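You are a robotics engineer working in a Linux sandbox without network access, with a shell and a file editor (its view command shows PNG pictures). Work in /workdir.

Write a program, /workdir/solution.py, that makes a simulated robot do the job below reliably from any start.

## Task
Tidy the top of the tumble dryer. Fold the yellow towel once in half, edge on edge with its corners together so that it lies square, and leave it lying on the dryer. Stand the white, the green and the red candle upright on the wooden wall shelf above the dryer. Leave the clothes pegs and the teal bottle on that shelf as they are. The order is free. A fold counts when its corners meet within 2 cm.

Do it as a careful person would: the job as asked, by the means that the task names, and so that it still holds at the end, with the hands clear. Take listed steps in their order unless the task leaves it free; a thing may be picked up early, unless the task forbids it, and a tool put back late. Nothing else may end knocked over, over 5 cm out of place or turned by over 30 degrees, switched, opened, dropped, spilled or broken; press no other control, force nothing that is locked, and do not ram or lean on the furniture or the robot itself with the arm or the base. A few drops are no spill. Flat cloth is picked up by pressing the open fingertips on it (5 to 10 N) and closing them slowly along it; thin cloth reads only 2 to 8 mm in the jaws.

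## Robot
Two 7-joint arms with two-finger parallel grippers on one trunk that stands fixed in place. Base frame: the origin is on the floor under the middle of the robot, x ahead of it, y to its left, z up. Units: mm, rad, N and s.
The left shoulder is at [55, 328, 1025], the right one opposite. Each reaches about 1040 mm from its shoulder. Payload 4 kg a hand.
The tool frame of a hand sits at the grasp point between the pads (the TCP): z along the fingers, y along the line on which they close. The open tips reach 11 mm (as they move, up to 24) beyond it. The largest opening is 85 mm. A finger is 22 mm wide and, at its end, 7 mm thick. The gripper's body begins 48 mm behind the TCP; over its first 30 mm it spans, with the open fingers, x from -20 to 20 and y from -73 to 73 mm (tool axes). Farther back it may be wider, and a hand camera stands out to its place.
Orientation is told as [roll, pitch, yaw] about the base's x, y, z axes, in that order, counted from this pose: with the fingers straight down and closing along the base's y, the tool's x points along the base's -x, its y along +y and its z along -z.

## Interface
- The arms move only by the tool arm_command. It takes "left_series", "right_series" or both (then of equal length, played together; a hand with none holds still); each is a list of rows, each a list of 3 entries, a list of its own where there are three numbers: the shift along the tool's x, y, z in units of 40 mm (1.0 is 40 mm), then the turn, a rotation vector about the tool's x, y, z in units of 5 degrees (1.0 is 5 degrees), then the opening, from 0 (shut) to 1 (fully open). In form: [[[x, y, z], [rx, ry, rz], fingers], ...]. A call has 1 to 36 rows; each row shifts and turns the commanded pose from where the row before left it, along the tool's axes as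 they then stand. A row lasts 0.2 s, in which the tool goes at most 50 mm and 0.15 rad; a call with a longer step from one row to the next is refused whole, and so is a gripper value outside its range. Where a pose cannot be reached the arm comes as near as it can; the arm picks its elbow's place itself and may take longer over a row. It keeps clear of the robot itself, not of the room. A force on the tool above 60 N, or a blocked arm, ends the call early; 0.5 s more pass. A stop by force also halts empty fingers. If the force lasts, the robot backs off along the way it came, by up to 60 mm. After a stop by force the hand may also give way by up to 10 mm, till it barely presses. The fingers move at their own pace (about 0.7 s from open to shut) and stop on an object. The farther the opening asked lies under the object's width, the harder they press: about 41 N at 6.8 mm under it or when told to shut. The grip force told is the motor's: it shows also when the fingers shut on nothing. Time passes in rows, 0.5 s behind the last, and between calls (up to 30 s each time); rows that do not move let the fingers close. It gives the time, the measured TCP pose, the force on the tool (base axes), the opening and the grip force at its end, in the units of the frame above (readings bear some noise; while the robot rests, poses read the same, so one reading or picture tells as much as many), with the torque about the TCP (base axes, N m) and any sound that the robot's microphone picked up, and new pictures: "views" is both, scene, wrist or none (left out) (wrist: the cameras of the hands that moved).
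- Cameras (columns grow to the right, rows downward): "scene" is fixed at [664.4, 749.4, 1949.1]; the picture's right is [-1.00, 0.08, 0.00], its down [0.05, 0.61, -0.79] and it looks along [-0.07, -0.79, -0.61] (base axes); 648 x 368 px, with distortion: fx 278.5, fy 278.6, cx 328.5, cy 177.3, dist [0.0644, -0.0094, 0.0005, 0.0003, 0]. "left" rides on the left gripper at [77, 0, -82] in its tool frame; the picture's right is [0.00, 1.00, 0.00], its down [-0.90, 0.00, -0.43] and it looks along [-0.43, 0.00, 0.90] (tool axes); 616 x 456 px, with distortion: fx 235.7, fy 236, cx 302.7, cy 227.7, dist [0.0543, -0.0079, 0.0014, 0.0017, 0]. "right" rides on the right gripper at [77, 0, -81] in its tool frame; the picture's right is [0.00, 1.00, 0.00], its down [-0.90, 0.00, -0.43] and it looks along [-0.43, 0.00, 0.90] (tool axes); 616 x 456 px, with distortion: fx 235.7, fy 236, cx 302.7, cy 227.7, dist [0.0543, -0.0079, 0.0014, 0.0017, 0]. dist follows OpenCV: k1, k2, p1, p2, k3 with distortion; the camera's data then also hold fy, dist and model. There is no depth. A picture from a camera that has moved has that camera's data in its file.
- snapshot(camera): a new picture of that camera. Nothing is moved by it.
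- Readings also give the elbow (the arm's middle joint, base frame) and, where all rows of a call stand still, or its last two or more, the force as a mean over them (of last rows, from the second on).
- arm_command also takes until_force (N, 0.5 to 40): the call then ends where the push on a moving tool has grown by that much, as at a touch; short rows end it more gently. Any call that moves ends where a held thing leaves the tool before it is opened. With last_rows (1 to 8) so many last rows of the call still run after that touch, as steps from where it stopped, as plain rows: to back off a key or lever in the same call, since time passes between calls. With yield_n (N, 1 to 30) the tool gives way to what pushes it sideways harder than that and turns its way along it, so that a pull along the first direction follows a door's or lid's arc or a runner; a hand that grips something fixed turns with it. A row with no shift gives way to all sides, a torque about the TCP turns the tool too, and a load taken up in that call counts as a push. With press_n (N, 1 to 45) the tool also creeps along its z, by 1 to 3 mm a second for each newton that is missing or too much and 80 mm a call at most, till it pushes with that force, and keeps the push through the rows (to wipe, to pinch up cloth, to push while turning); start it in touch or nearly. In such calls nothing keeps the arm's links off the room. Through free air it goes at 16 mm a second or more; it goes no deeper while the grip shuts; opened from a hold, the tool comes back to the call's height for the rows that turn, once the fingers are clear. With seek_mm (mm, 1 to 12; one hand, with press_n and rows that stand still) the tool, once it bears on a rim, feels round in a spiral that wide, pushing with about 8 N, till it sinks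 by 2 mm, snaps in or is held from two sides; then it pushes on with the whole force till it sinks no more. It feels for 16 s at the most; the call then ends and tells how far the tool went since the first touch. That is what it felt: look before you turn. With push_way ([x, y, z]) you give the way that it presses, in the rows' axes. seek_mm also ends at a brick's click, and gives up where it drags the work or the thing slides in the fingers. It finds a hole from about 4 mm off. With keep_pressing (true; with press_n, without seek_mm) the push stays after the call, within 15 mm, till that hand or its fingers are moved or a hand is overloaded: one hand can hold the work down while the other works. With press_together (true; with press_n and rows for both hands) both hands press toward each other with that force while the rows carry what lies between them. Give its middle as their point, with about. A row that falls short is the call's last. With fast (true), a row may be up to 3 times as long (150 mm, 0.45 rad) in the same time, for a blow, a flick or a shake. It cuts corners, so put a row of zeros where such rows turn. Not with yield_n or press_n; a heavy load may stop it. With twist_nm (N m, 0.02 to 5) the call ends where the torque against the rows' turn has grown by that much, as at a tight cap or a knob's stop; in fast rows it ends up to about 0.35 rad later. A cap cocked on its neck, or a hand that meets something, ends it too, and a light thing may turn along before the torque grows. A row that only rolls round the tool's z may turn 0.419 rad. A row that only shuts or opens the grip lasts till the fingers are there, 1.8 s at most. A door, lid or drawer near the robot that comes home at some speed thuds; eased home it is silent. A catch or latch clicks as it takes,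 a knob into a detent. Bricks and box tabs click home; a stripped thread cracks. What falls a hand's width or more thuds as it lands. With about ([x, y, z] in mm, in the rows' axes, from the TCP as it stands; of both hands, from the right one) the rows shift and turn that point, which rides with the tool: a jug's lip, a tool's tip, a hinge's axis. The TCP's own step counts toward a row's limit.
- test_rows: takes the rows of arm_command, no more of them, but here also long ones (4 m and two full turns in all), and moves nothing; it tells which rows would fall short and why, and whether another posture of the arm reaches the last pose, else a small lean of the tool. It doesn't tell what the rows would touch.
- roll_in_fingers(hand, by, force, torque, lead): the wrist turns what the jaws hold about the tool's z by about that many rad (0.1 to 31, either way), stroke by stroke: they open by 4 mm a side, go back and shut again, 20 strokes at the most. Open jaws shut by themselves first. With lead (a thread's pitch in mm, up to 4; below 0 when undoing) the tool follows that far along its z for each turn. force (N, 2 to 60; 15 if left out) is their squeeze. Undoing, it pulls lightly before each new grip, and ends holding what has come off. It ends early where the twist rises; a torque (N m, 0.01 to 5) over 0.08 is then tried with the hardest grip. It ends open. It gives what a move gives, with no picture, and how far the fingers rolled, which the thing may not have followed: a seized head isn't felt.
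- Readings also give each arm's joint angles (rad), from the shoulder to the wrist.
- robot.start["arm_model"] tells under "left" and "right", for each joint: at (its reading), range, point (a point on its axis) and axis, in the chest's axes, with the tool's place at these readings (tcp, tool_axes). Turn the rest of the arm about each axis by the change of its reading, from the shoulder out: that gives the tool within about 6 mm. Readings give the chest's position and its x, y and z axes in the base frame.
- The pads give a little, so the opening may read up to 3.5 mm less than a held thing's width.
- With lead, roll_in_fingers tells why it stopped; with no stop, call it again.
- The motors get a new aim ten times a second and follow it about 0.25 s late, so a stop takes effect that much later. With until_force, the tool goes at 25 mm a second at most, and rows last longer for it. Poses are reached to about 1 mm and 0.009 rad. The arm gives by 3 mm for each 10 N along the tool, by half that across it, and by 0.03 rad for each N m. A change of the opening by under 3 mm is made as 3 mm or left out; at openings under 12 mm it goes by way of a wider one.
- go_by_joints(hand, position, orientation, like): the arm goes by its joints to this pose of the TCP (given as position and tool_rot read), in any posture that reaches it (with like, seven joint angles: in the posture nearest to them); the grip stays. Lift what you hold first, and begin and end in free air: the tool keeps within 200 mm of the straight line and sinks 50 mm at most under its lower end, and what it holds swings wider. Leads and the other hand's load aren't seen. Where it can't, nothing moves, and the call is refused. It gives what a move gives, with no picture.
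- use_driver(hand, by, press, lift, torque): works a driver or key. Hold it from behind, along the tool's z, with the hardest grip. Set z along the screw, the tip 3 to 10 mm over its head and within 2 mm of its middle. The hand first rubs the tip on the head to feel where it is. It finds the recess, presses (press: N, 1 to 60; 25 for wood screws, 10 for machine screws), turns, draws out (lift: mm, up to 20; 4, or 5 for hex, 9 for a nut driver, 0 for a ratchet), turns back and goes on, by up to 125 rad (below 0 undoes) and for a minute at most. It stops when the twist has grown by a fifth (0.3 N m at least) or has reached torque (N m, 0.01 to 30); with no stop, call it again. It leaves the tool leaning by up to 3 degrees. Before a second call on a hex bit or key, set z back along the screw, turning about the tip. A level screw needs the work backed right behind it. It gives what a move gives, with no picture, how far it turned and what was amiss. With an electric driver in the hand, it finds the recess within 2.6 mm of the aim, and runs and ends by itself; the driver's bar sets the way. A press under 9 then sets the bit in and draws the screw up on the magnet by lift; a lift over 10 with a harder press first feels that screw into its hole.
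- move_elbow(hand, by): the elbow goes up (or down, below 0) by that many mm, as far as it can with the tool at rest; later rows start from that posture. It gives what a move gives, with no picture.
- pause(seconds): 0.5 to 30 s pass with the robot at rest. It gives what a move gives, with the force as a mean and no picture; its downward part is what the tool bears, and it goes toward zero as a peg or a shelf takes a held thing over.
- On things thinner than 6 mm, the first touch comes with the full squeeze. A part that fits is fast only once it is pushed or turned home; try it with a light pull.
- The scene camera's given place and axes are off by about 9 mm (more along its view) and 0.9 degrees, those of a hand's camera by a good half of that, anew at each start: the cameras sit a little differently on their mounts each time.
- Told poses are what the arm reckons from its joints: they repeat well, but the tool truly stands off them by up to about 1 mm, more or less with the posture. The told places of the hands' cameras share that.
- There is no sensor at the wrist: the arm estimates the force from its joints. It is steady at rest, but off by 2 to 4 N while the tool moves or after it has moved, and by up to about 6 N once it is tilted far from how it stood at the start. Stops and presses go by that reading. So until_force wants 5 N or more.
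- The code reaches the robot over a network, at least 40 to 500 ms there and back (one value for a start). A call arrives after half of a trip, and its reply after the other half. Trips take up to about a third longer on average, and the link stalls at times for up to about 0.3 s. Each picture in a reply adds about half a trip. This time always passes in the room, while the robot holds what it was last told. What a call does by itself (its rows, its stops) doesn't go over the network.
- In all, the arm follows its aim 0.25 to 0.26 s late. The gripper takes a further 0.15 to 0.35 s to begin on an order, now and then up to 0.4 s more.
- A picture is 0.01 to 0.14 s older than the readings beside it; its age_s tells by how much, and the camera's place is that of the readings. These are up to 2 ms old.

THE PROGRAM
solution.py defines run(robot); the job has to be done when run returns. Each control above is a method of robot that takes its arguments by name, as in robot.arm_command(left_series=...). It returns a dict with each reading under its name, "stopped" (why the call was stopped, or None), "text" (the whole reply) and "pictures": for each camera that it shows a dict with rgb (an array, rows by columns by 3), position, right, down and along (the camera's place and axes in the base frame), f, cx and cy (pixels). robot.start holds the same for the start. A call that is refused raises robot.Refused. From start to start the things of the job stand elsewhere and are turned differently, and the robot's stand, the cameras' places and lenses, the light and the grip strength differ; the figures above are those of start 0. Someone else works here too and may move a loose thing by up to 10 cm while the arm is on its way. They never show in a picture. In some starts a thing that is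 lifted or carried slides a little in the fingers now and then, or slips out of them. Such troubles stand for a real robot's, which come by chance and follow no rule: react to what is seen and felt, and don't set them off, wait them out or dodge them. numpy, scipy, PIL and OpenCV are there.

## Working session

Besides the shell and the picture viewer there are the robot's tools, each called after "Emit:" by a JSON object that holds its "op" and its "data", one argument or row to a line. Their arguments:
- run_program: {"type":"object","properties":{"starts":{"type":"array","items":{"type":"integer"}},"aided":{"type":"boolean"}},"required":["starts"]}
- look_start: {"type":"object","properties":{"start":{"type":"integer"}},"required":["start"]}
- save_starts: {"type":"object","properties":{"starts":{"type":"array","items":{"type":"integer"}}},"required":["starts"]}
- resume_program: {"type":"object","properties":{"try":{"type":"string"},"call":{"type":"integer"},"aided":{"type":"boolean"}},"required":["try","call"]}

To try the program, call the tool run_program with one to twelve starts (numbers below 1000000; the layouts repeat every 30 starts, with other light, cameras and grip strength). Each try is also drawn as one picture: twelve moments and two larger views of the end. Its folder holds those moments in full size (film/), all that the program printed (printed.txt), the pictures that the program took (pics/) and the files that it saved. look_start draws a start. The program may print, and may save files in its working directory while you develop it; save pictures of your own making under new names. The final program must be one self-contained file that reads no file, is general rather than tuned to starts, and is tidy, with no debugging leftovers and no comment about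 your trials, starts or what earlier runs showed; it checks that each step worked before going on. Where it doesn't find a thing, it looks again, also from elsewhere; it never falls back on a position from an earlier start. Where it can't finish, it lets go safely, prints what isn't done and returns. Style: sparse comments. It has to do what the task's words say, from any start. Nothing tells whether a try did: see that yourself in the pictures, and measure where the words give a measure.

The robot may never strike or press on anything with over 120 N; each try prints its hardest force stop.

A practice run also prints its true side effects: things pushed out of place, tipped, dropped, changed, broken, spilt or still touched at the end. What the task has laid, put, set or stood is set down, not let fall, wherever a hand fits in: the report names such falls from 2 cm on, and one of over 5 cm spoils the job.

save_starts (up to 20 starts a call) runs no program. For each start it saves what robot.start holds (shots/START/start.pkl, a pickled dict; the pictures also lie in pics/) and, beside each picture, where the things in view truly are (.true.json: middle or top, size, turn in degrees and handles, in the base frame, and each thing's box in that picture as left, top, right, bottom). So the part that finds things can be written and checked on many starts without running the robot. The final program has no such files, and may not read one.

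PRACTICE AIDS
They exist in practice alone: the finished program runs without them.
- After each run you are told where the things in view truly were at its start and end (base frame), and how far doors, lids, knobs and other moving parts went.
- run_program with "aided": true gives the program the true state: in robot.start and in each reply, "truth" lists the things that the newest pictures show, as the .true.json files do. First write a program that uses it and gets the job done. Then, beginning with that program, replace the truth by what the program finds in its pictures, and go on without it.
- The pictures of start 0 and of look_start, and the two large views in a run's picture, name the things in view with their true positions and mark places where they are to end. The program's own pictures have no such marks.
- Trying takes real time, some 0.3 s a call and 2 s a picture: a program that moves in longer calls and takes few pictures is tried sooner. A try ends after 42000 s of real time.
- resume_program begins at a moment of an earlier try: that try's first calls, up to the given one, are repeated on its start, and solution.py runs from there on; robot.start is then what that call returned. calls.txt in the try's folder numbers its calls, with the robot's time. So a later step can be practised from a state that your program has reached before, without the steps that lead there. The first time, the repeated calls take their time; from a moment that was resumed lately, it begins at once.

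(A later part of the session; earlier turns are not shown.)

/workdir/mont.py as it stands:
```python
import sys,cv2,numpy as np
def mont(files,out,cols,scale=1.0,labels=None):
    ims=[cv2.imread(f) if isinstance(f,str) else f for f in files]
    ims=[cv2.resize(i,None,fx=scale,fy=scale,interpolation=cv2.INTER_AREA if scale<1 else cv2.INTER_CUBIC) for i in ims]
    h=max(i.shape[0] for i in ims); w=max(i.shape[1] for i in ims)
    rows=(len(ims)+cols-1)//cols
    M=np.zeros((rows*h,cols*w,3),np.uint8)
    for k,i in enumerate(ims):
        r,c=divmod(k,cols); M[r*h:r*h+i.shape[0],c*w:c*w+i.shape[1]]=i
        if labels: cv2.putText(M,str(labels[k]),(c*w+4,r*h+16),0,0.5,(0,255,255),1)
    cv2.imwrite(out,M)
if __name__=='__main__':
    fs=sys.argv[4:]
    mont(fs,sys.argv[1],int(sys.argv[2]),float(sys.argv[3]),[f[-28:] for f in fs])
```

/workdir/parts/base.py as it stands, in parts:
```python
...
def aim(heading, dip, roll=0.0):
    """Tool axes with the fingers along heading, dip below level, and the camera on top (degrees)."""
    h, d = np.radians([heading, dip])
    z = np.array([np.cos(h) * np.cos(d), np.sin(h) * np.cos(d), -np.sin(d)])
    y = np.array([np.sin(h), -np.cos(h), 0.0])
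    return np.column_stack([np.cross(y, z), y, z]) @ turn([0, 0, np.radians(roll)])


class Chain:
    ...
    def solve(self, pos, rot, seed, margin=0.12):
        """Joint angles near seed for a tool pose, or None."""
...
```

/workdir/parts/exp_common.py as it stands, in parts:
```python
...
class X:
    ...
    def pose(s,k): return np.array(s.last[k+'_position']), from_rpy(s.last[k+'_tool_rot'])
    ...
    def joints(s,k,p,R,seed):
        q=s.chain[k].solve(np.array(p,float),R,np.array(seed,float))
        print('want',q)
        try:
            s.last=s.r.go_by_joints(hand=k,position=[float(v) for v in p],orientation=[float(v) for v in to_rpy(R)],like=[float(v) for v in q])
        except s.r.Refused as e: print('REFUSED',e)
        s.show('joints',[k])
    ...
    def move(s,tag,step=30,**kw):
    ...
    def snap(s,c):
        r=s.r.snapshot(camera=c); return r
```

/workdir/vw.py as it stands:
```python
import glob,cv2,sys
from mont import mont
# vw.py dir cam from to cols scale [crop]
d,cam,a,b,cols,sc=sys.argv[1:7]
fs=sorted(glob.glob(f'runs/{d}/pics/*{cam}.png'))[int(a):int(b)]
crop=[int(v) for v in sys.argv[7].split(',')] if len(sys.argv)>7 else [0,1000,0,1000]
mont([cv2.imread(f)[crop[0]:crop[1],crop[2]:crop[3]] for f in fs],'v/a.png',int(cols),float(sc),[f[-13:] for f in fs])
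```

Emit:
{"op": "run_program", "data": {
  "starts": [2,4,5,6],
  "aided": true
}}

```text
start 2: the program ran to its end; ended at 55 s after 13 calls; force stops 0; side effects: none; picture: runs/007_start2/film.png
truly, at the start (base frame, mm): face towel middle [550.0, -71.0, 853.0], its own corners [[376.0, 109.0, 853.0], [374.0, -235.0, 853.0], [715.0, -243.0, 853.0], [717.0, 100.0, 853.0]], 100% lying open; tumble dryer top top [585.0, -70.0, 850.0], turned -90.0 degrees; pillar candle middle [810.0, 165.0, 894.0], turned -126.0 degrees; laundry shelf top [800.0, -290.0, 1450.0], turned -90.0 degrees; pillar candle middle [819.0, -275.0, 894.0], turned 24.0 degrees; pillar candle middle [769.0, -59.0, 894.0], turned 117.0 degrees; tumble dryer start button middle [294.0, -325.0, 760.0], slid to -0.0 (shut 0.0, open 2.0); tumble dryer power button middle [294.0, -220.0, 760.0], slid to -0.0 (shut 0.0, open 2.0); tumble dryer water tank middle [368.0, 118.0, 768.0], slid to 0.0 (shut 0.0, open 200.0)
truly, at the end (base frame, mm): face towel middle [542.0, -70.0, 856.0], its own corners [[612.0, 110.0, 853.0], [611.0, -234.0, 853.0], [625.0, -243.0, 858.0], [625.0, 100.0, 855.0]], 55% lying open; tumble dryer top top [585.0, -70.0, 850.0], turned -90.0 degrees; pillar candle middle [810.0, 165.0, 894.0], turned -126.0 degrees; laundry shelf top [800.0, -290.0, 1450.0], turned -90.0 degrees; pillar candle middle [819.0, -275.0, 894.0], turned 24.0 degrees; pillar candle middle [769.0, -59.0, 894.0], turned 117.0 degrees; tumble dryer water tank middle [368.0, 118.0, 768.0], slid to 0.0 (shut 0.0, open 200.0); tumble dryer program dial middle [286.0, -65.0, 776.0], turned to -0.0 degrees (shut 0.0, open 315.0)
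truly, parts that move: tumble dryer start button slides from 0 (shut) to 2 (open) mm: -0 at the start, -0 to -0 on the way, -0 at the end; tumble dryer power button slides from 0 (shut) to 2 (open) mm: -0 at the start, -0 to -0 on the way, -0 at the end; tumble dryer water tank slides from 0 (shut) to 200 (open) mm: 0 at the start, 0 to 0 on the way, 0 at the end; tumble dryer program dial turns from 0 (shut) to 315 (open) degrees: -0 at the start, -0 to -0 on the way, -0 at the end
RESULT {'w': 60, 'side': 20, 'f': 7, 'dip': 65, 'end': 18} [-13.  10.  -2.] [-14.   9.  -5.] 873.0 163.31454610824585

start 4: the program ran to its end; ended at 59 s after 13 calls; force stops 0; side effects: none; picture: runs/007_start4/film.png
truly, at the start (base frame, mm): face towel middle [550.0, -71.0, 853.0], its own corners [[376.0, 109.0, 853.0], [374.0, -235.0, 853.0], [715.0, -243.0, 853.0], [717.0, 100.0, 853.0]], 100% lying open; tumble dryer top top [585.0, -70.0, 850.0], turned -90.0 degrees; pillar candle middle [799.0, 194.0, 894.0], turned -104.0 degrees; laundry shelf top [800.0, -290.0, 1450.0], turned -90.0 degrees; pillar candle middle [768.0, -297.0, 894.0], turned 139.0 degrees; pillar candle middle [774.0, -70.0, 894.0], turned -43.0 degrees; tumble dryer water tank middle [368.0, 118.0, 768.0], slid to 0.0 (shut 0.0, open 200.0)
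truly, at the end (base frame, mm): face towel middle [543.0, -69.0, 856.0], its own corners [[613.0, 111.0, 853.0], [617.0, -233.0, 853.0], [624.0, -241.0, 859.0], [625.0, 101.0, 856.0]], 54% lying open; tumble dryer top top [585.0, -70.0, 850.0], turned -90.0 degrees; pillar candle middle [799.0, 194.0, 894.0], turned -104.0 degrees; laundry shelf top [800.0, -290.0, 1450.0], turned -90.0 degrees; pillar candle middle [768.0, -297.0, 894.0], turned 139.0 degrees; pillar candle middle [774.0, -70.0, 894.0], turned -43.0 degrees; tumble dryer water tank middle [368.0, 118.0, 768.0], slid to 0.0 (shut 0.0, open 200.0); tumble dryer program dial middle [286.0, -65.0, 776.0], turned to -0.0 degrees (shut 0.0, open 315.0)
truly, parts that move: tumble dryer water tank slides from 0 (shut) to 200 (open) mm: 0 at the start, 0 to 0 on the way, 0 at the end; tumble dryer program dial turns from 0 (shut) to 315 (open) degrees: -0 at the start, -0 to -0 on the way, -0 at the end
RESULT {'w': 70, 'side': 20, 'f': 7, 'dip': 65, 'end': 18} [-12.  10.  -3.] [-7.  8. -6.] 873.0 181.98679566383362

start 5: the program ran to its end; ended at 52 s after 13 calls; force stops 0; side effects: none; picture: runs/007_start5/film.png
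truly, at the start (base frame, mm): face towel middle [550.0, -71.0, 853.0], its own corners [[376.0, 109.0, 853.0], [374.0, -235.0, 853.0], [715.0, -243.0, 853.0], [717.0, 100.0, 853.0]], 100% lying open; tumble dryer top top [585.0, -70.0, 850.0], turned -90.0 degrees; pillar candle middle [773.0, 200.0, 894.0], turned -4.0 degrees; laundry shelf top [800.0, -290.0, 1450.0], turned -90.0 degrees; pillar candle middle [774.0, -287.0, 894.0], turned 76.0 degrees; pillar candle middle [787.0, -119.0, 894.0], turned 64.0 degrees; tumble dryer start button middle [294.0, -325.0, 760.0], slid to -0.0 (shut 0.0, open 2.0); tumble dryer water tank middle [368.0, 118.0, 768.0], slid to 0.0 (shut 0.0, open 200.0)
truly, at the end (base frame, mm): face towel middle [540.0, -71.0, 856.0], its own corners [[612.0, 109.0, 853.0], [613.0, -234.0, 853.0], [620.0, -245.0, 859.0], [625.0, 98.0, 855.0]], 56% lying open; tumble dryer top top [585.0, -70.0, 850.0], turned -90.0 degrees; pillar candle middle [773.0, 200.0, 894.0], turned -4.0 degrees; laundry shelf top [800.0, -290.0, 1450.0], turned -90.0 degrees; pillar candle middle [774.0, -287.0, 894.0], turned 76.0 degrees; pillar candle middle [787.0, -119.0, 894.0], turned 64.0 degrees; tumble dryer water tank middle [368.0, 118.0, 768.0], slid to 0.0 (shut 0.0, open 200.0)
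truly, parts that move: tumble dryer start button slides from 0 (shut) to 2 (open) mm: -0 at the start, -0 to -0 on the way, -0 at the end; tumble dryer water tank slides from 0 (shut) to 200 (open) mm: 0 at the start, 0 to 0 on the way, 0 at the end; tumble dryer program dial turns from 0 (shut) to 315 (open) degrees: -0 at the start, -0 to -0 on the way, -0 at the end
RESULT {'w': 50, 'side': 20, 'f': 7, 'dip': 65, 'end': 25} [-13.  11.  -2.] [-7. 11. -6.] 873.0 170.00564789772034

start 6: the program ran to its end; ended at 61 s after 13 calls; force stops 0; side effects: none; picture: runs/007_start6/film.png
truly, at the start (base frame, mm): face towel middle [550.0, -121.0, 853.0], its own corners [[376.0, 59.0, 853.0], [374.0, -285.0, 853.0], [715.0, -293.0, 853.0], [717.0, 50.0, 853.0]], 100% lying open; tumble dryer top top [585.0, -120.0, 850.0], turned -90.0 degrees; pillar candle middle [821.0, 130.0, 894.0], turned -163.0 degrees; laundry shelf top [800.0, -340.0, 1450.0], turned -90.0 degrees; pillar candle middle [827.0, -284.0, 894.0], turned -46.0 degrees; pillar candle middle [815.0, -69.0, 894.0], turned -146.0 degrees; tumble dryer power button middle [294.0, -270.0, 760.0], slid to -0.0 (shut 0.0, open 2.0); tumble dryer program dial middle [286.0, -115.0, 776.0], turned to -0.0 degrees (shut 0.0, open 315.0); tumble dryer water tank middle [368.0, 68.0, 768.0], slid to 0.0 (shut 0.0, open 200.0)
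truly, at the end (base frame, mm): face towel middle [541.0, -119.0, 857.0], its own corners [[617.0, 60.0, 853.0], [616.0, -283.0, 853.0], [624.0, -291.0, 859.0], [619.0, 52.0, 858.0]], 53% lying open; tumble dryer top top [585.0, -120.0, 850.0], turned -90.0 degrees; pillar candle middle [821.0, 130.0, 894.0], turned -163.0 degrees; laundry shelf top [800.0, -340.0, 1450.0], turned -90.0 degrees; pillar candle middle [827.0, -284.0, 894.0], turned -46.0 degrees; pillar candle middle [815.0, -69.0, 894.0], turned -146.0 degrees; tumble dryer water tank middle [368.0, 68.0, 768.0], slid to 0.0 (shut 0.0, open 200.0)
truly, parts that move: tumble dryer power button slides from 0 (shut) to 2 (open) mm: -0 at the start, -0 to -0 on the way, -0 at the end; tumble dryer program dial turns from 0 (shut) to 315 (open) degrees: -0 at the start, -0 to -0 on the way, -0 at the end; tumble dryer water tank slides from 0 (shut) to 200 (open) mm: 0 at the start, 0 to 0 on the way, 0 at the end
RESULT {'w': 60, 'side': 28, 'f': 7, 'dip': 75, 'end': 18} [-2.  8. -5.] [-8.  8. -6.] 873.0 196.1518039703369
```

```bash
cd /workdir; cut -c1-120 runs/007_start2/log.txt | sed 's/ F \[/ [/' | grep -v want | tail -26; python3 vw.py 007_start2 right 1 12 3 0.8 0,420,0,616
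```

```text
joints left t 23.2 [546.3, 84.5, 1000.1] [0.002, 0.003, 1.572] [-0.8, 0.1, 1.7] w 85.2 0.0 q [0.276, 0.628, -0.361, 1.
down left t 25.8 [546.7, 85.0, 878.1] [0.0, -0.002, 1.567] [-0.9, -0.1, 1.0] w 60.0 0.0 q [0.279, 0.737, -0.333, 1.379
down right t 25.8 [543.9, -219.4, 876.7] [-0.002, 0.0, -1.561] [0.8, -0.1, 1.5] w 60.0 0.1 q [0.021, 0.639, -0.325, 1.
press left t 27.6 [547.3, 84.9, 871.9] [-0.004, -0.002, 1.569] [-2.2, 1.1, 6.4] w 60.7 0.9 q [0.281, 0.744, -0.332, 1.
press right t 27.6 [544.1, -219.3, 871.9] [0.0, 0.0, -1.562] [0.0, 1.3, 6.7] w 60.0 0.7 q [0.021, 0.648, -0.323, 1.58,
pinch left t 38.2 [547.8, 84.4, 877.2] [-0.009, 0.002, 1.571] [-2.2, -0.4, 6.6] w 6.7 6.2 q [0.281, 0.735, -0.333, 1.3
pinch right t 38.2 [544.5, -218.5, 877.2] [0.007, -0.005, -1.562] [2.1, 0.6, 7.0] w 6.5 5.8 q [0.026, 0.637, -0.321, 1
   towel ([[404.0, 110.0, 853.0], [400.0, -234.0, 853.0], [691.0, -244.0, 854.0], [693.0, 100.0, 853.0]], 873.0, 0.91)
lift left t 39.8 [545.9, 84.7, 910.1] [0.005, 0.0, 1.571] [-2.8, -0.5, 1.2] w 6.5 5.1 q [0.274, 0.703, -0.346, 1.332, 
lift right t 39.8 [543.8, -219.4, 911.6] [-0.009, 0.004, -1.571] [1.7, -0.1, -0.1] w 6.5 5.7 q [0.009, 0.599, -0.339, 
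   towel ([[410.0, 110.0, 853.0], [404.0, -233.0, 853.0], [684.0, -244.0, 854.0], [686.0, 99.0, 853.0]], 907.0, 0.87)
up left t 42.9 [646.8, 83.8, 1056.1] [-0.433, -0.002, 1.573] [-2.0, 0.1, 1.4] w 6.5 4.8 q [0.34, 0.539, -0.274, 1.21, 
up right t 42.9 [644.2, -218.8, 1056.2] [0.434, 0.0, -1.573] [0.7, -0.1, 1.6] w 6.0 5.6 q [0.031, 0.417, -0.314, 1.41,
   towel ([[653.0, 109.0, 886.0], [661.0, -233.0, 885.0], [675.0, -244.0, 889.0], [670.0, 97.0, 887.0]], 1053.0, 0.13)
lay left t 46.7 [536.0, 85.3, 942.0] [-0.438, -0.002, 1.568] [-1.7, 0.7, 1.4] w 6.5 4.8 q [0.475, 0.429, -0.194, 1.785
lay right t 46.7 [534.6, -219.7, 941.9] [0.436, 0.0, -1.572] [1.3, 1.7, 3.8] w 6.0 5.0 q [0.12, 0.309, -0.234, 1.979, 
   towel ([[633.0, 108.0, 853.0], [632.0, -233.0, 853.0], [655.0, -241.0, 854.0], [648.0, 99.0, 855.0]], 938.0, 0.39)
lay left t 49.5 [465.4, 84.7, 889.2] [-0.438, -0.004, 1.568] [0.6, -0.3, 1.9] w 6.5 4.9 q [0.67, 0.41, -0.075, 2.035, 
lay right t 49.5 [464.5, -218.7, 889.6] [0.438, 0.0, -1.573] [2.1, -1.6, 2.4] w 6.0 5.2 q [0.368, 0.283, -0.019, 2.255
   towel ([[612.0, 110.0, 853.0], [610.0, -234.0, 853.0], [624.0, -243.0, 858.0], [625.0, 100.0, 855.0]], 885.0, 0.52)
open left t 51.6 [465.5, 84.7, 889.2] [-0.436, -0.004, 1.567] [0.4, -0.2, 1.7] w 29.5 0.1 q [0.668, 0.412, -0.075, 2.0
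open right t 51.6 [464.5, -218.8, 889.3] [0.436, -0.002, -1.574] [1.8, -1.6, 2.2] w 30.0 0.1 q [0.367, 0.283, -0.021, 
   towel ([[612.0, 110.0, 853.0], [611.0, -234.0, 853.0], [625.0, -243.0, 858.0], [625.0, 100.0, 855.0]], 875.0, 0.55)
up left t 54.5 [525.7, 85.1, 1049.8] [-0.436, -0.002, 1.567] [-2.5, 0.6, 0.8] w 29.5 0.1 q [0.459, 0.293, -0.225, 1.60
up right t 54.5 [524.2, -218.9, 1049.8] [0.436, 0.0, -1.573] [1.5, -2.2, 2.7] w 30.0 0.0 q [0.124, 0.147, -0.222, 1.78
   towel ([[612.0, 110.0, 853.0], [611.0, -234.0, 853.0], [625.0, -243.0, 858.0], [625.0, 100.0, 855.0]], 873.0, 0.55)
```

View /workdir/v/a.png

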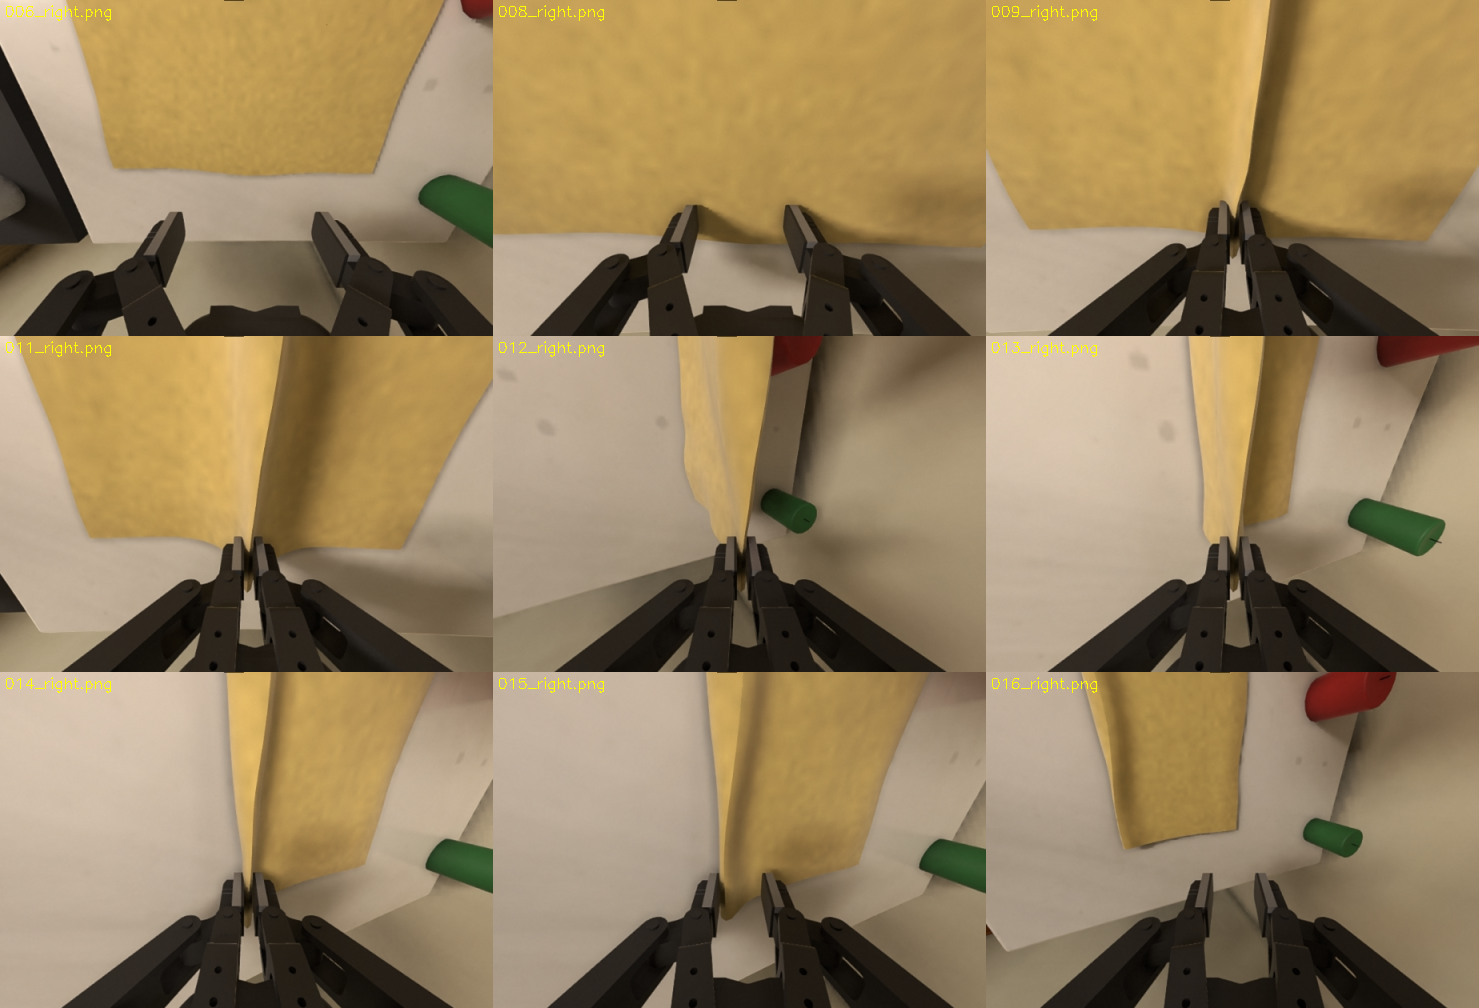

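```bash
cd /workdir; cat > exp4.py <<'E'
import builtins
LOG=open('log.txt','w')
def print(*a): builtins.print(*a,file=LOG,flush=True)
DATA=[]
def things(r,name): return [t for t in r.get('truth',[]) if t['name']==name]
def run(robot):
    x=X(robot); t0=time.time()
    known={}
    def shot(tag,cam='right'):
        r=x.snap(cam); DATA.append(dict(tag=tag,cam=cam,pic=r['pictures'][cam],truth=r.get('truth'),pose=x.pose(cam) if cam!='scene' else None))
        print('shot',tag,[(t['centre'],t['tilt']) for t in things(r,'pillar candle')],[t['centre'] for t in things(r,'face towel')],[t['centre'] for t in things(r,'bleach bottle')])
        return r
    try: job(robot,x,shot)
    finally:
        pickle.dump(DATA,open('data.pkl','wb')); builtins.print('real',time.time()-t0)
def job(robot,x,shot):
    tc=np.array(things(robot.start,'face towel')[0]['centre'])
    shelf=np.array(things(robot.start,'laundry shelf')[0]['top'])
    cs=[np.array(t['centre']) for t in things(robot.start,'pillar candle')]
    sh=x.chain['right'].shoulder
    def radial(p): return np.degrees(np.arctan2(p[1]-sh[1],p[0]-sh[0]))
    def seed(p,R):
        w=p-309*R[:,2]; d=w-sh; r=np.linalg.norm(d)
        e=np.arccos(np.clip((r*r-421**2-314**2)/(2*421*314),-0.8,0.99))
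        a=np.arctan2(np.hypot(*d[:2]),d[2])-np.arctan2(314*np.sin(e),421+314*np.cos(e))
        return [np.arctan2(d[1],d[0]),a,0,e,0,np.arccos(R[2,2])-a-e,0]
    def J(p,R): p=np.array(p,float); x.joints('right',p,R,seed(p,R))
    J([tc[0]-50,tc[1],1130],aim(10,55)); shot('V1')
    x.move('v2',step=45,right=[([tc[0]-10,tc[1]+170,1080],aim(15,45),None,0)]); shot('V2')
    x.move('v3',step=45,right=[([tc[0]+10,tc[1]-170,1080],aim(5,45),None,0)]); shot('V3')
    J([tc[0]-20,tc[1]-60,1090],aim(0,90,-90)); shot('V4')
    J([tc[0]-20,tc[1]-60,1090],aim(0,90,90)); shot('V5')
    J([570,tc[1]-170,1540],aim(0,0)); shot('S1')
    x.move('s2',step=45,right=[([570,tc[1]-170,1680],aim(0,5),None,0)]); r=shot('S2')
    x.move('s3',step=45,right=[([570,tc[1]-320,1640],aim(-5,5),None,0)]); r2=shot('S3')
    pegs=things(r,'clothes peg')+things(r2,'clothes peg'); bottle=things(r,'bleach bottle')+things(r2,'bleach bottle')
    ytop=min(t['centre'][1] for t in pegs); print('pegs end',ytop-shelf[1],'bottle',bottle[0],bottle[0]['centre'][1]-shelf[1])
    front=shelf[0]-90
    slots=[np.array([front+60,ytop-62-76*i,1450+60]) for i in (2,1,0)]
    dip=3
    cs.sort(key=lambda c:c[0])
    for c,slot in zip(cs,slots):
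        p=np.array([c[0],c[1],910]); 
        for dh in (0,-15,15,-30,30,-45,45):
            R=aim(radial(p)+dh,dip); pre=p-90*R[:,2]*[1,1,0]+[0,0,70]
            if x.chain['right'].solve(pre,R,np.array(seed(pre,R))) is not None: break
        J([front-90,pre[1]*0.5-160,1150],aim(radial(pre),dip)) if x.pose('right')[0][2]>1300 else None
        J(pre,R); r=shot('pre')
        now=min((np.array(t['centre']) for t in things(r,'pillar candle')),key=lambda v:np.linalg.norm(v-c))
        if np.linalg.norm(now-c)>3: builtins.print('MOVED at pre',c,now)
        p=np.array([now[0],now[1],910]); c=now
        x.move('near',right=[(p-55*R[:,2]*[1,1,0]+[0,0,25],None,1,0)]); r=shot('near')
        now=min((np.array(t['centre']) for t in things(r,'pillar candle')),key=lambda v:np.linalg.norm(v-c))
        if np.linalg.norm(now-c)>3: builtins.print('MOVED at near',c,now)
        p=np.array([now[0],now[1],910])
        x.move('in',step=15,right=[(p,None,1,0)]); shot('in')
        x.move('close',right=[(None,None,0.72,1),(None,None,0,1),(None,None,0,1)])
        x.move('lift',step=15,right=[(p+[0,0,30],None,0,0)]); shot('lift')
        if x.last['stopped']: builtins.print('STOP lift',x.last['stopped']); shot('stop','scene'); return
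        hub=np.array([front-70,np.clip(p[1],-400,-150),1100]); 
        x.move('hub',right=[(p+[0,0,110],None,0,0),(hub,aim(radial(hub),dip),0,0)])
        if x.last['stopped']: builtins.print('STOP hub',x.last['stopped']); shot('stop'); shot('stop','scene'); return
        top=np.array([front-70,slot[1],1545]); Rs=aim(radial(slot),dip)
        x.move('top',right=[(top,Rs,0,0)]); shot('top')
        if x.last['stopped']: builtins.print('STOP top',x.last['stopped']); shot('stop','scene'); return
        x.move('over',right=[(slot+[0,0,12],Rs,0,0)])
        if x.last['stopped']: builtins.print('STOP over',x.last['stopped']); shot('stop');shot('stop','scene'); return
        x.move('set',step=2,right=[(slot+[0,0,-15],Rs,0,0)],until_force=5); shot('set')
        x.move('open',right=[(None,None,0.82,1),(None,None,0.82,1)])
        x.move('back',step=20,right=[(x.pose('right')[0]-140*Rs[:,2]+[0,0,10],None,None,0)]); shot('back')
        x.move('open',right=[(None,None,1,1)])
E
cat parts/base.py parts/exp_common.py exp4.py > solution.py
```

```text
(no output)
```

Emit:
{"op": "run_program", "data": {
  "starts": [1,3,12,26],
  "aided": true
}}

```text
start 1: the program ran to its end; ended at 150 s after 76 calls; force stops 2, the hardest at 79 N; side effects: none; picture: runs/008_start1/film.png
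truly, at the start (base frame, mm): face towel middle [600.0, -271.0, 853.0], its own corners [[426.0, -91.0, 853.0], [424.0, -435.0, 853.0], [765.0, -443.0, 853.0], [767.0, -100.0, 853.0]], 100% lying open; tumble dryer top top [635.0, -270.0, 850.0], turned -90.0 degrees; pillar candle middle [849.0, -69.0, 894.0], turned 167.0 degrees; laundry shelf top [850.0, -490.0, 1450.0], turned -90.0 degrees; pillar candle middle [809.0, -507.0, 894.0], turned -167.0 degrees; pillar candle middle [816.0, -261.0, 894.0], turned 154.0 degrees; tumble dryer program dial middle [336.0, -265.0, 776.0], turned to -0.0 degrees (shut 0.0, open 315.0); tumble dryer power button middle [344.0, -420.0, 760.0], slid to -0.0 (shut 0.0, open 2.0); tumble dryer start button middle [344.0, -525.0, 760.0], slid to -0.0 (shut 0.0, open 2.0); tumble dryer water tank middle [418.0, -82.0, 768.0], slid to 0.0 (shut 0.0, open 200.0)
truly, at the end (base frame, mm): face towel middle [600.0, -271.0, 853.0], its own corners [[426.0, -91.0, 853.0], [424.0, -435.0, 853.0], [765.0, -443.0, 853.0], [767.0, -100.0, 853.0]], 100% lying open; tumble dryer top top [635.0, -270.0, 850.0], turned -90.0 degrees; pillar candle middle [822.0, -451.0, 1494.0], turned 143.0 degrees; laundry shelf top [850.0, -490.0, 1450.0], turned -90.0 degrees; pillar candle middle [821.0, -602.0, 1494.0], turned -173.0 degrees; pillar candle middle [818.0, -526.0, 1494.0], turned 138.0 degrees; clothes peg middle [840.0, -388.0, 1455.0], turned -1.0 degrees; clothes peg middle [838.0, -349.0, 1455.0], turned 3.0 degrees; clothes peg middle [839.0, -306.0, 1455.0], turned 0.0 degrees; clothes peg middle [837.0, -271.0, 1455.0], turned 4.0 degrees; clothes peg middle [842.0, -230.0, 1455.0], turned -4.0 degrees; clothes peg middle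 [839.0, -189.0, 1455.0], turned 1.0 degrees; clothes peg middle [840.0, -149.0, 1455.0], turned 5.0 degrees; clothes peg middle [839.0, -114.0, 1455.0], turned -2.0 degrees
truly, parts that move: tumble dryer program dial turns from 0 (shut) to 315 (open) degrees: -0 at the start, -0 to -0 on the way, -0 at the end; tumble dryer power button slides from 0 (shut) to 2 (open) mm: -0 at the start, -0 to -0 on the way, -0 at the end; tumble dryer start button slides from 0 (shut) to 2 (open) mm: -0 at the start, -0 to -0 on the way, -0 at the end; tumble dryer water tank slides from 0 (shut) to 200 (open) mm: 0 at the start, 0 to 0 on the way, 0 at the end
solution.py:147: UserWarning: Gimbal lock detected. Setting third angle to zero since it is not possible to uniquely determine all angles.
  def J(p,R): p=np.array(p,float); x.joints('right',p,R,seed(p,R))
MOVED at pre [ 809. -507.  894.] [ 745. -527.  894.]
real 224.75862288475037

start 3: the program ran to its end; ended at 139 s after 76 calls; force stops 0; side effects: none; picture: runs/008_start3/film.png
truly, at the start (base frame, mm): face towel middle [600.0, -171.0, 853.0], its own corners [[426.0, 9.0, 853.0], [424.0, -335.0, 853.0], [765.0, -343.0, 853.0], [767.0, 0.0, 853.0]], 100% lying open; tumble dryer top top [635.0, -170.0, 850.0], turned -90.0 degrees; pillar candle middle [851.0, -99.0, 894.0], turned -142.0 degrees; laundry shelf top [850.0, -390.0, 1450.0], turned -90.0 degrees; pillar candle middle [814.0, -429.0, 894.0], turned 88.0 degrees; pillar candle middle [841.0, -293.0, 894.0], turned 110.0 degrees; tumble dryer power button middle [344.0, -320.0, 760.0], slid to -0.0 (shut 0.0, open 2.0); tumble dryer start button middle [344.0, -425.0, 760.0], slid to -0.0 (shut 0.0, open 2.0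); tumble dryer program dial middle [336.0, -165.0, 776.0], turned to -0.0 degrees (shut 0.0, open 315.0)
truly, at the end (base frame, mm): face towel middle [600.0, -171.0, 853.0], its own corners [[426.0, 9.0, 853.0], [424.0, -335.0, 853.0], [765.0, -343.0, 853.0], [767.0, 0.0, 853.0]], 100% lying open; tumble dryer top top [635.0, -170.0, 850.0], turned -90.0 degrees; pillar candle middle [820.0, -351.0, 1494.0], turned -160.0 degrees; laundry shelf top [850.0, -390.0, 1450.0], turned -90.0 degrees; pillar candle middle [820.0, -504.0, 1494.0], turned 83.0 degrees; pillar candle middle [820.0, -427.0, 1494.0], turned 101.0 degrees; clothes peg middle [840.0, -288.0, 1455.0], turned -1.0 degrees; clothes peg middle [838.0, -249.0, 1455.0], turned 3.0 degrees; clothes peg middle [839.0, -206.0, 1455.0], turned 0.0 degrees; clothes peg middle [837.0, -171.0, 1455.0], turned 4.0 degrees; clothes peg middle [842.0, -130.0, 1455.0], turned -4.0 degrees; clothes peg middle [839.0, -89.0, 1455.0], turned 1.0 degrees; clothes peg middle [840.0, -49.0, 1455.0], turned 5.0 degrees; bleach bottle middle [913.0, -640.0, 1581.0], turned -90.0 degrees; clothes peg middle [839.0, -14.0, 1455.0], turned -2.0 degrees; lid middle [913.0, -640.0, 1702.0], turned -90.0 degrees
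truly, parts that move: tumble dryer power button slides from 0 (shut) to 2 (open) mm: -0 at the start, -0 to -0 on the way, -0 at the end; tumble dryer start button slides from 0 (shut) to 2 (open) mm: -0 at the start, -0 to -0 on the way, -0 at the end; tumble dryer program dial turns from 0 (shut) to 315 (open) degrees: -0 at the start, -0 to -0 on the way, -0 at the end; tumble dryer water tank slides from 0 (shut) to 200 (open) mm: 0 at the start, 0 to 0 on the way, 0 at the end
solution.py:147: UserWarning: Gimbal lock detected. Setting third angle to zero since it is not possible to uniquely determine all angles.
  def J(p,R): p=np.array(p,float); x.joints('right',p,R,seed(p,R))
real 200.33790826797485

start 12: the program ran to its end; ended at 132 s after 76 calls; force stops 0; side effects: none; picture: runs/008_start12/film.png
truly, at the start (base frame, mm): face towel middle [550.0, -121.0, 853.0], its own corners [[376.0, 59.0, 853.0], [374.0, -285.0, 853.0], [715.0, -293.0, 853.0], [717.0, 50.0, 853.0]], 100% lying open; tumble dryer top top [585.0, -120.0, 850.0], turned -90.0 degrees; pillar candle middle [762.0, -145.0, 894.0], turned 0.0 degrees; laundry shelf top [800.0, -340.0, 1450.0], turned -90.0 degrees; pillar candle middle [840.0, -88.0, 894.0], turned -52.0 degrees; pillar candle middle [844.0, -374.0, 894.0], turned 84.0 degrees; tumble dryer start button middle [294.0, -375.0, 760.0], slid to -0.0 (shut 0.0, open 2.0); tumble dryer power button middle [294.0, -270.0, 760.0], slid to -0.0 (shut 0.0, open 2.0); tumble dryer program dial middle [286.0, -115.0, 776.0], turned to -0.0 degrees (shut 0.0, open 315.0); tumble dryer water tank middle [368.0, 68.0, 768.0], slid to 0.0 (shut 0.0, open 200.0)
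truly, at the end (base frame, mm): face towel middle [550.0, -121.0, 853.0], its own corners [[376.0, 59.0, 853.0], [374.0, -285.0, 853.0], [715.0, -293.0, 853.0], [717.0, 50.0, 853.0]], 100% lying open; tumble dryer top top [585.0, -120.0, 850.0], turned -90.0 degrees; pillar candle middle [769.0, -452.0, 1494.0], turned -23.0 degrees; laundry shelf top [800.0, -340.0, 1450.0], turned -90.0 degrees; pillar candle middle [769.0, -376.0, 1494.0], turned -72.0 degrees; pillar candle middle [770.0, -300.0, 1494.0], turned 89.0 degrees; clothes peg middle [790.0, -238.0, 1455.0], turned -1.0 degrees; clothes peg middle [788.0, -199.0, 1455.0], turned 3.0 degrees; clothes peg middle [789.0, -156.0, 1455.0], turned 0.0 degrees; bleach bottle middle [832.0, -453.0, 1581.0], turned -92.0 degrees; clothes peg middle [787.0, -121.0, 1455.0], turned 4.0 degrees; clothes peg middle [792.0, -80.0, 1455.0], turned -4.0 degrees; lid middle [832.0, -453.0, 1702.0], turned -92.0 degrees; clothes peg middle [789.0, -39.0, 1455.0], turned 1.0 degrees; clothes peg middle [790.0, 1.0, 1455.0], turned 5.0 degrees; clothes peg middle [789.0, 36.0, 1455.0], turned -2.0 degrees
truly, parts that move: tumble dryer start button slides from 0 (shut) to 2 (open) mm: -0 at the start, -0 to -0 on the way, -0 at the end; tumble dryer power button slides from 0 (shut) to 2 (open) mm: -0 at the start, -0 to -0 on the way, -0 at the end; tumble dryer program dial turns from 0 (shut) to 315 (open) degrees: -0 at the start, -0 to -0 on the way, -0 at the end; tumble dryer water tank slides from 0 (shut) to 200 (open) mm: 0 at the start, 0 to 0 on the way, 0 at the end
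solution.py:147: UserWarning: Gimbal lock detected. Setting third angle to zero since it is not possible to uniquely determine all angles.
  def J(p,R): p=np.array(p,float); x.joints('right',p,R,seed(p,R))
real 196.03121948242188

start 26: the program ran to its end; ended at 136 s after 76 calls; force stops 1, the hardest at 77 N; side effects: none; picture: runs/008_start26/film.png
truly, at the start (base frame, mm): face towel middle [550.0, -121.0, 853.0], its own corners [[376.0, 59.0, 853.0], [374.0, -285.0, 853.0], [715.0, -293.0, 853.0], [717.0, 50.0, 853.0]], 100% lying open; tumble dryer top top [585.0, -120.0, 850.0], turned -90.0 degrees; pillar candle middle [772.0, 138.0, 894.0], turned 175.0 degrees; laundry shelf top [800.0, -340.0, 1450.0], turned -90.0 degrees; pillar candle middle [626.0, -366.0, 894.0], turned 26.0 degrees; pillar candle middle [798.0, -147.0, 894.0], turned 2.0 degrees; tumble dryer start button middle [294.0, -375.0, 760.0], slid to -0.0 (shut 0.0, open 2.0); tumble dryer power button middle [294.0, -270.0, 760.0], slid to -0.0 (shut 0.0, open 2.0); tumble dryer program dial middle [286.0, -115.0, 776.0], turned to -0.0 degrees (shut 0.0, open 315.0); tumble dryer water tank middle [368.0, 68.0, 768.0], slid to 0.0 (shut 0.0, open 200.0)
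truly, at the end (base frame, mm): face towel middle [550.0, -121.0, 853.0], its own corners [[376.0, 59.0, 853.0], [374.0, -285.0, 853.0], [715.0, -293.0, 853.0], [717.0, 50.0, 853.0]], 100% lying open; tumble dryer top top [585.0, -120.0, 850.0], turned -90.0 degrees; pillar candle middle [771.0, -375.0, 1494.0], turned 139.0 degrees; laundry shelf top [800.0, -340.0, 1450.0], turned -90.0 degrees; pillar candle middle [762.0, -451.0, 1494.0], turned 66.0 degrees; pillar candle middle [771.0, -300.0, 1494.0], turned -10.0 degrees; clothes peg middle [790.0, -238.0, 1455.0], turned -1.0 degrees; clothes peg middle [788.0, -199.0, 1455.0], turned 3.0 degrees; clothes peg middle [789.0, -156.0, 1455.0], turned 0.0 degrees; clothes peg middle [787.0, -121.0, 1455.0], turned 4.0 degrees; clothes peg middle [792.0, -80.0, 1455.0], turned -4.0 degrees; bleach bottle middle [758.0, -590.0, 1581.0], turned -90.0 degrees; clothes peg middle [789.0, -39.0, 1455.0], turned 1.0 degrees; clothes peg middle [790.0, 1.0, 1455.0], turned 5.0 degrees; lid middle [758.0, -590.0, 1702.0], turned -90.0 degrees; clothes peg middle [789.0, 36.0, 1455.0], turned -2.0 degrees
truly, parts that move: tumble dryer start button slides from 0 (shut) to 2 (open) mm: -0 at the start, -0 to -0 on the way, -0 at the end; tumble dryer power button slides from 0 (shut) to 2 (open) mm: -0 at the start, -0 to -0 on the way, -0 at the end; tumble dryer program dial turns from 0 (shut) to 315 (open) degrees: -0 at the start, -0 to -0 on the way, -0 at the end; tumble dryer water tank slides from 0 (shut) to 200 (open) mm: 0 at the start, 0 to 0 on the way, 0 at the end
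solution.py:147: UserWarning: Gimbal lock detected. Setting third angle to zero since it is not possible to uniquely determine all angles.
  def J(p,R): p=np.array(p,float); x.joints('right',p,R,seed(p,R))
MOVED at near [ 626. -366.  894.] [ 582. -358.  896.]
real 194.45885181427002
```

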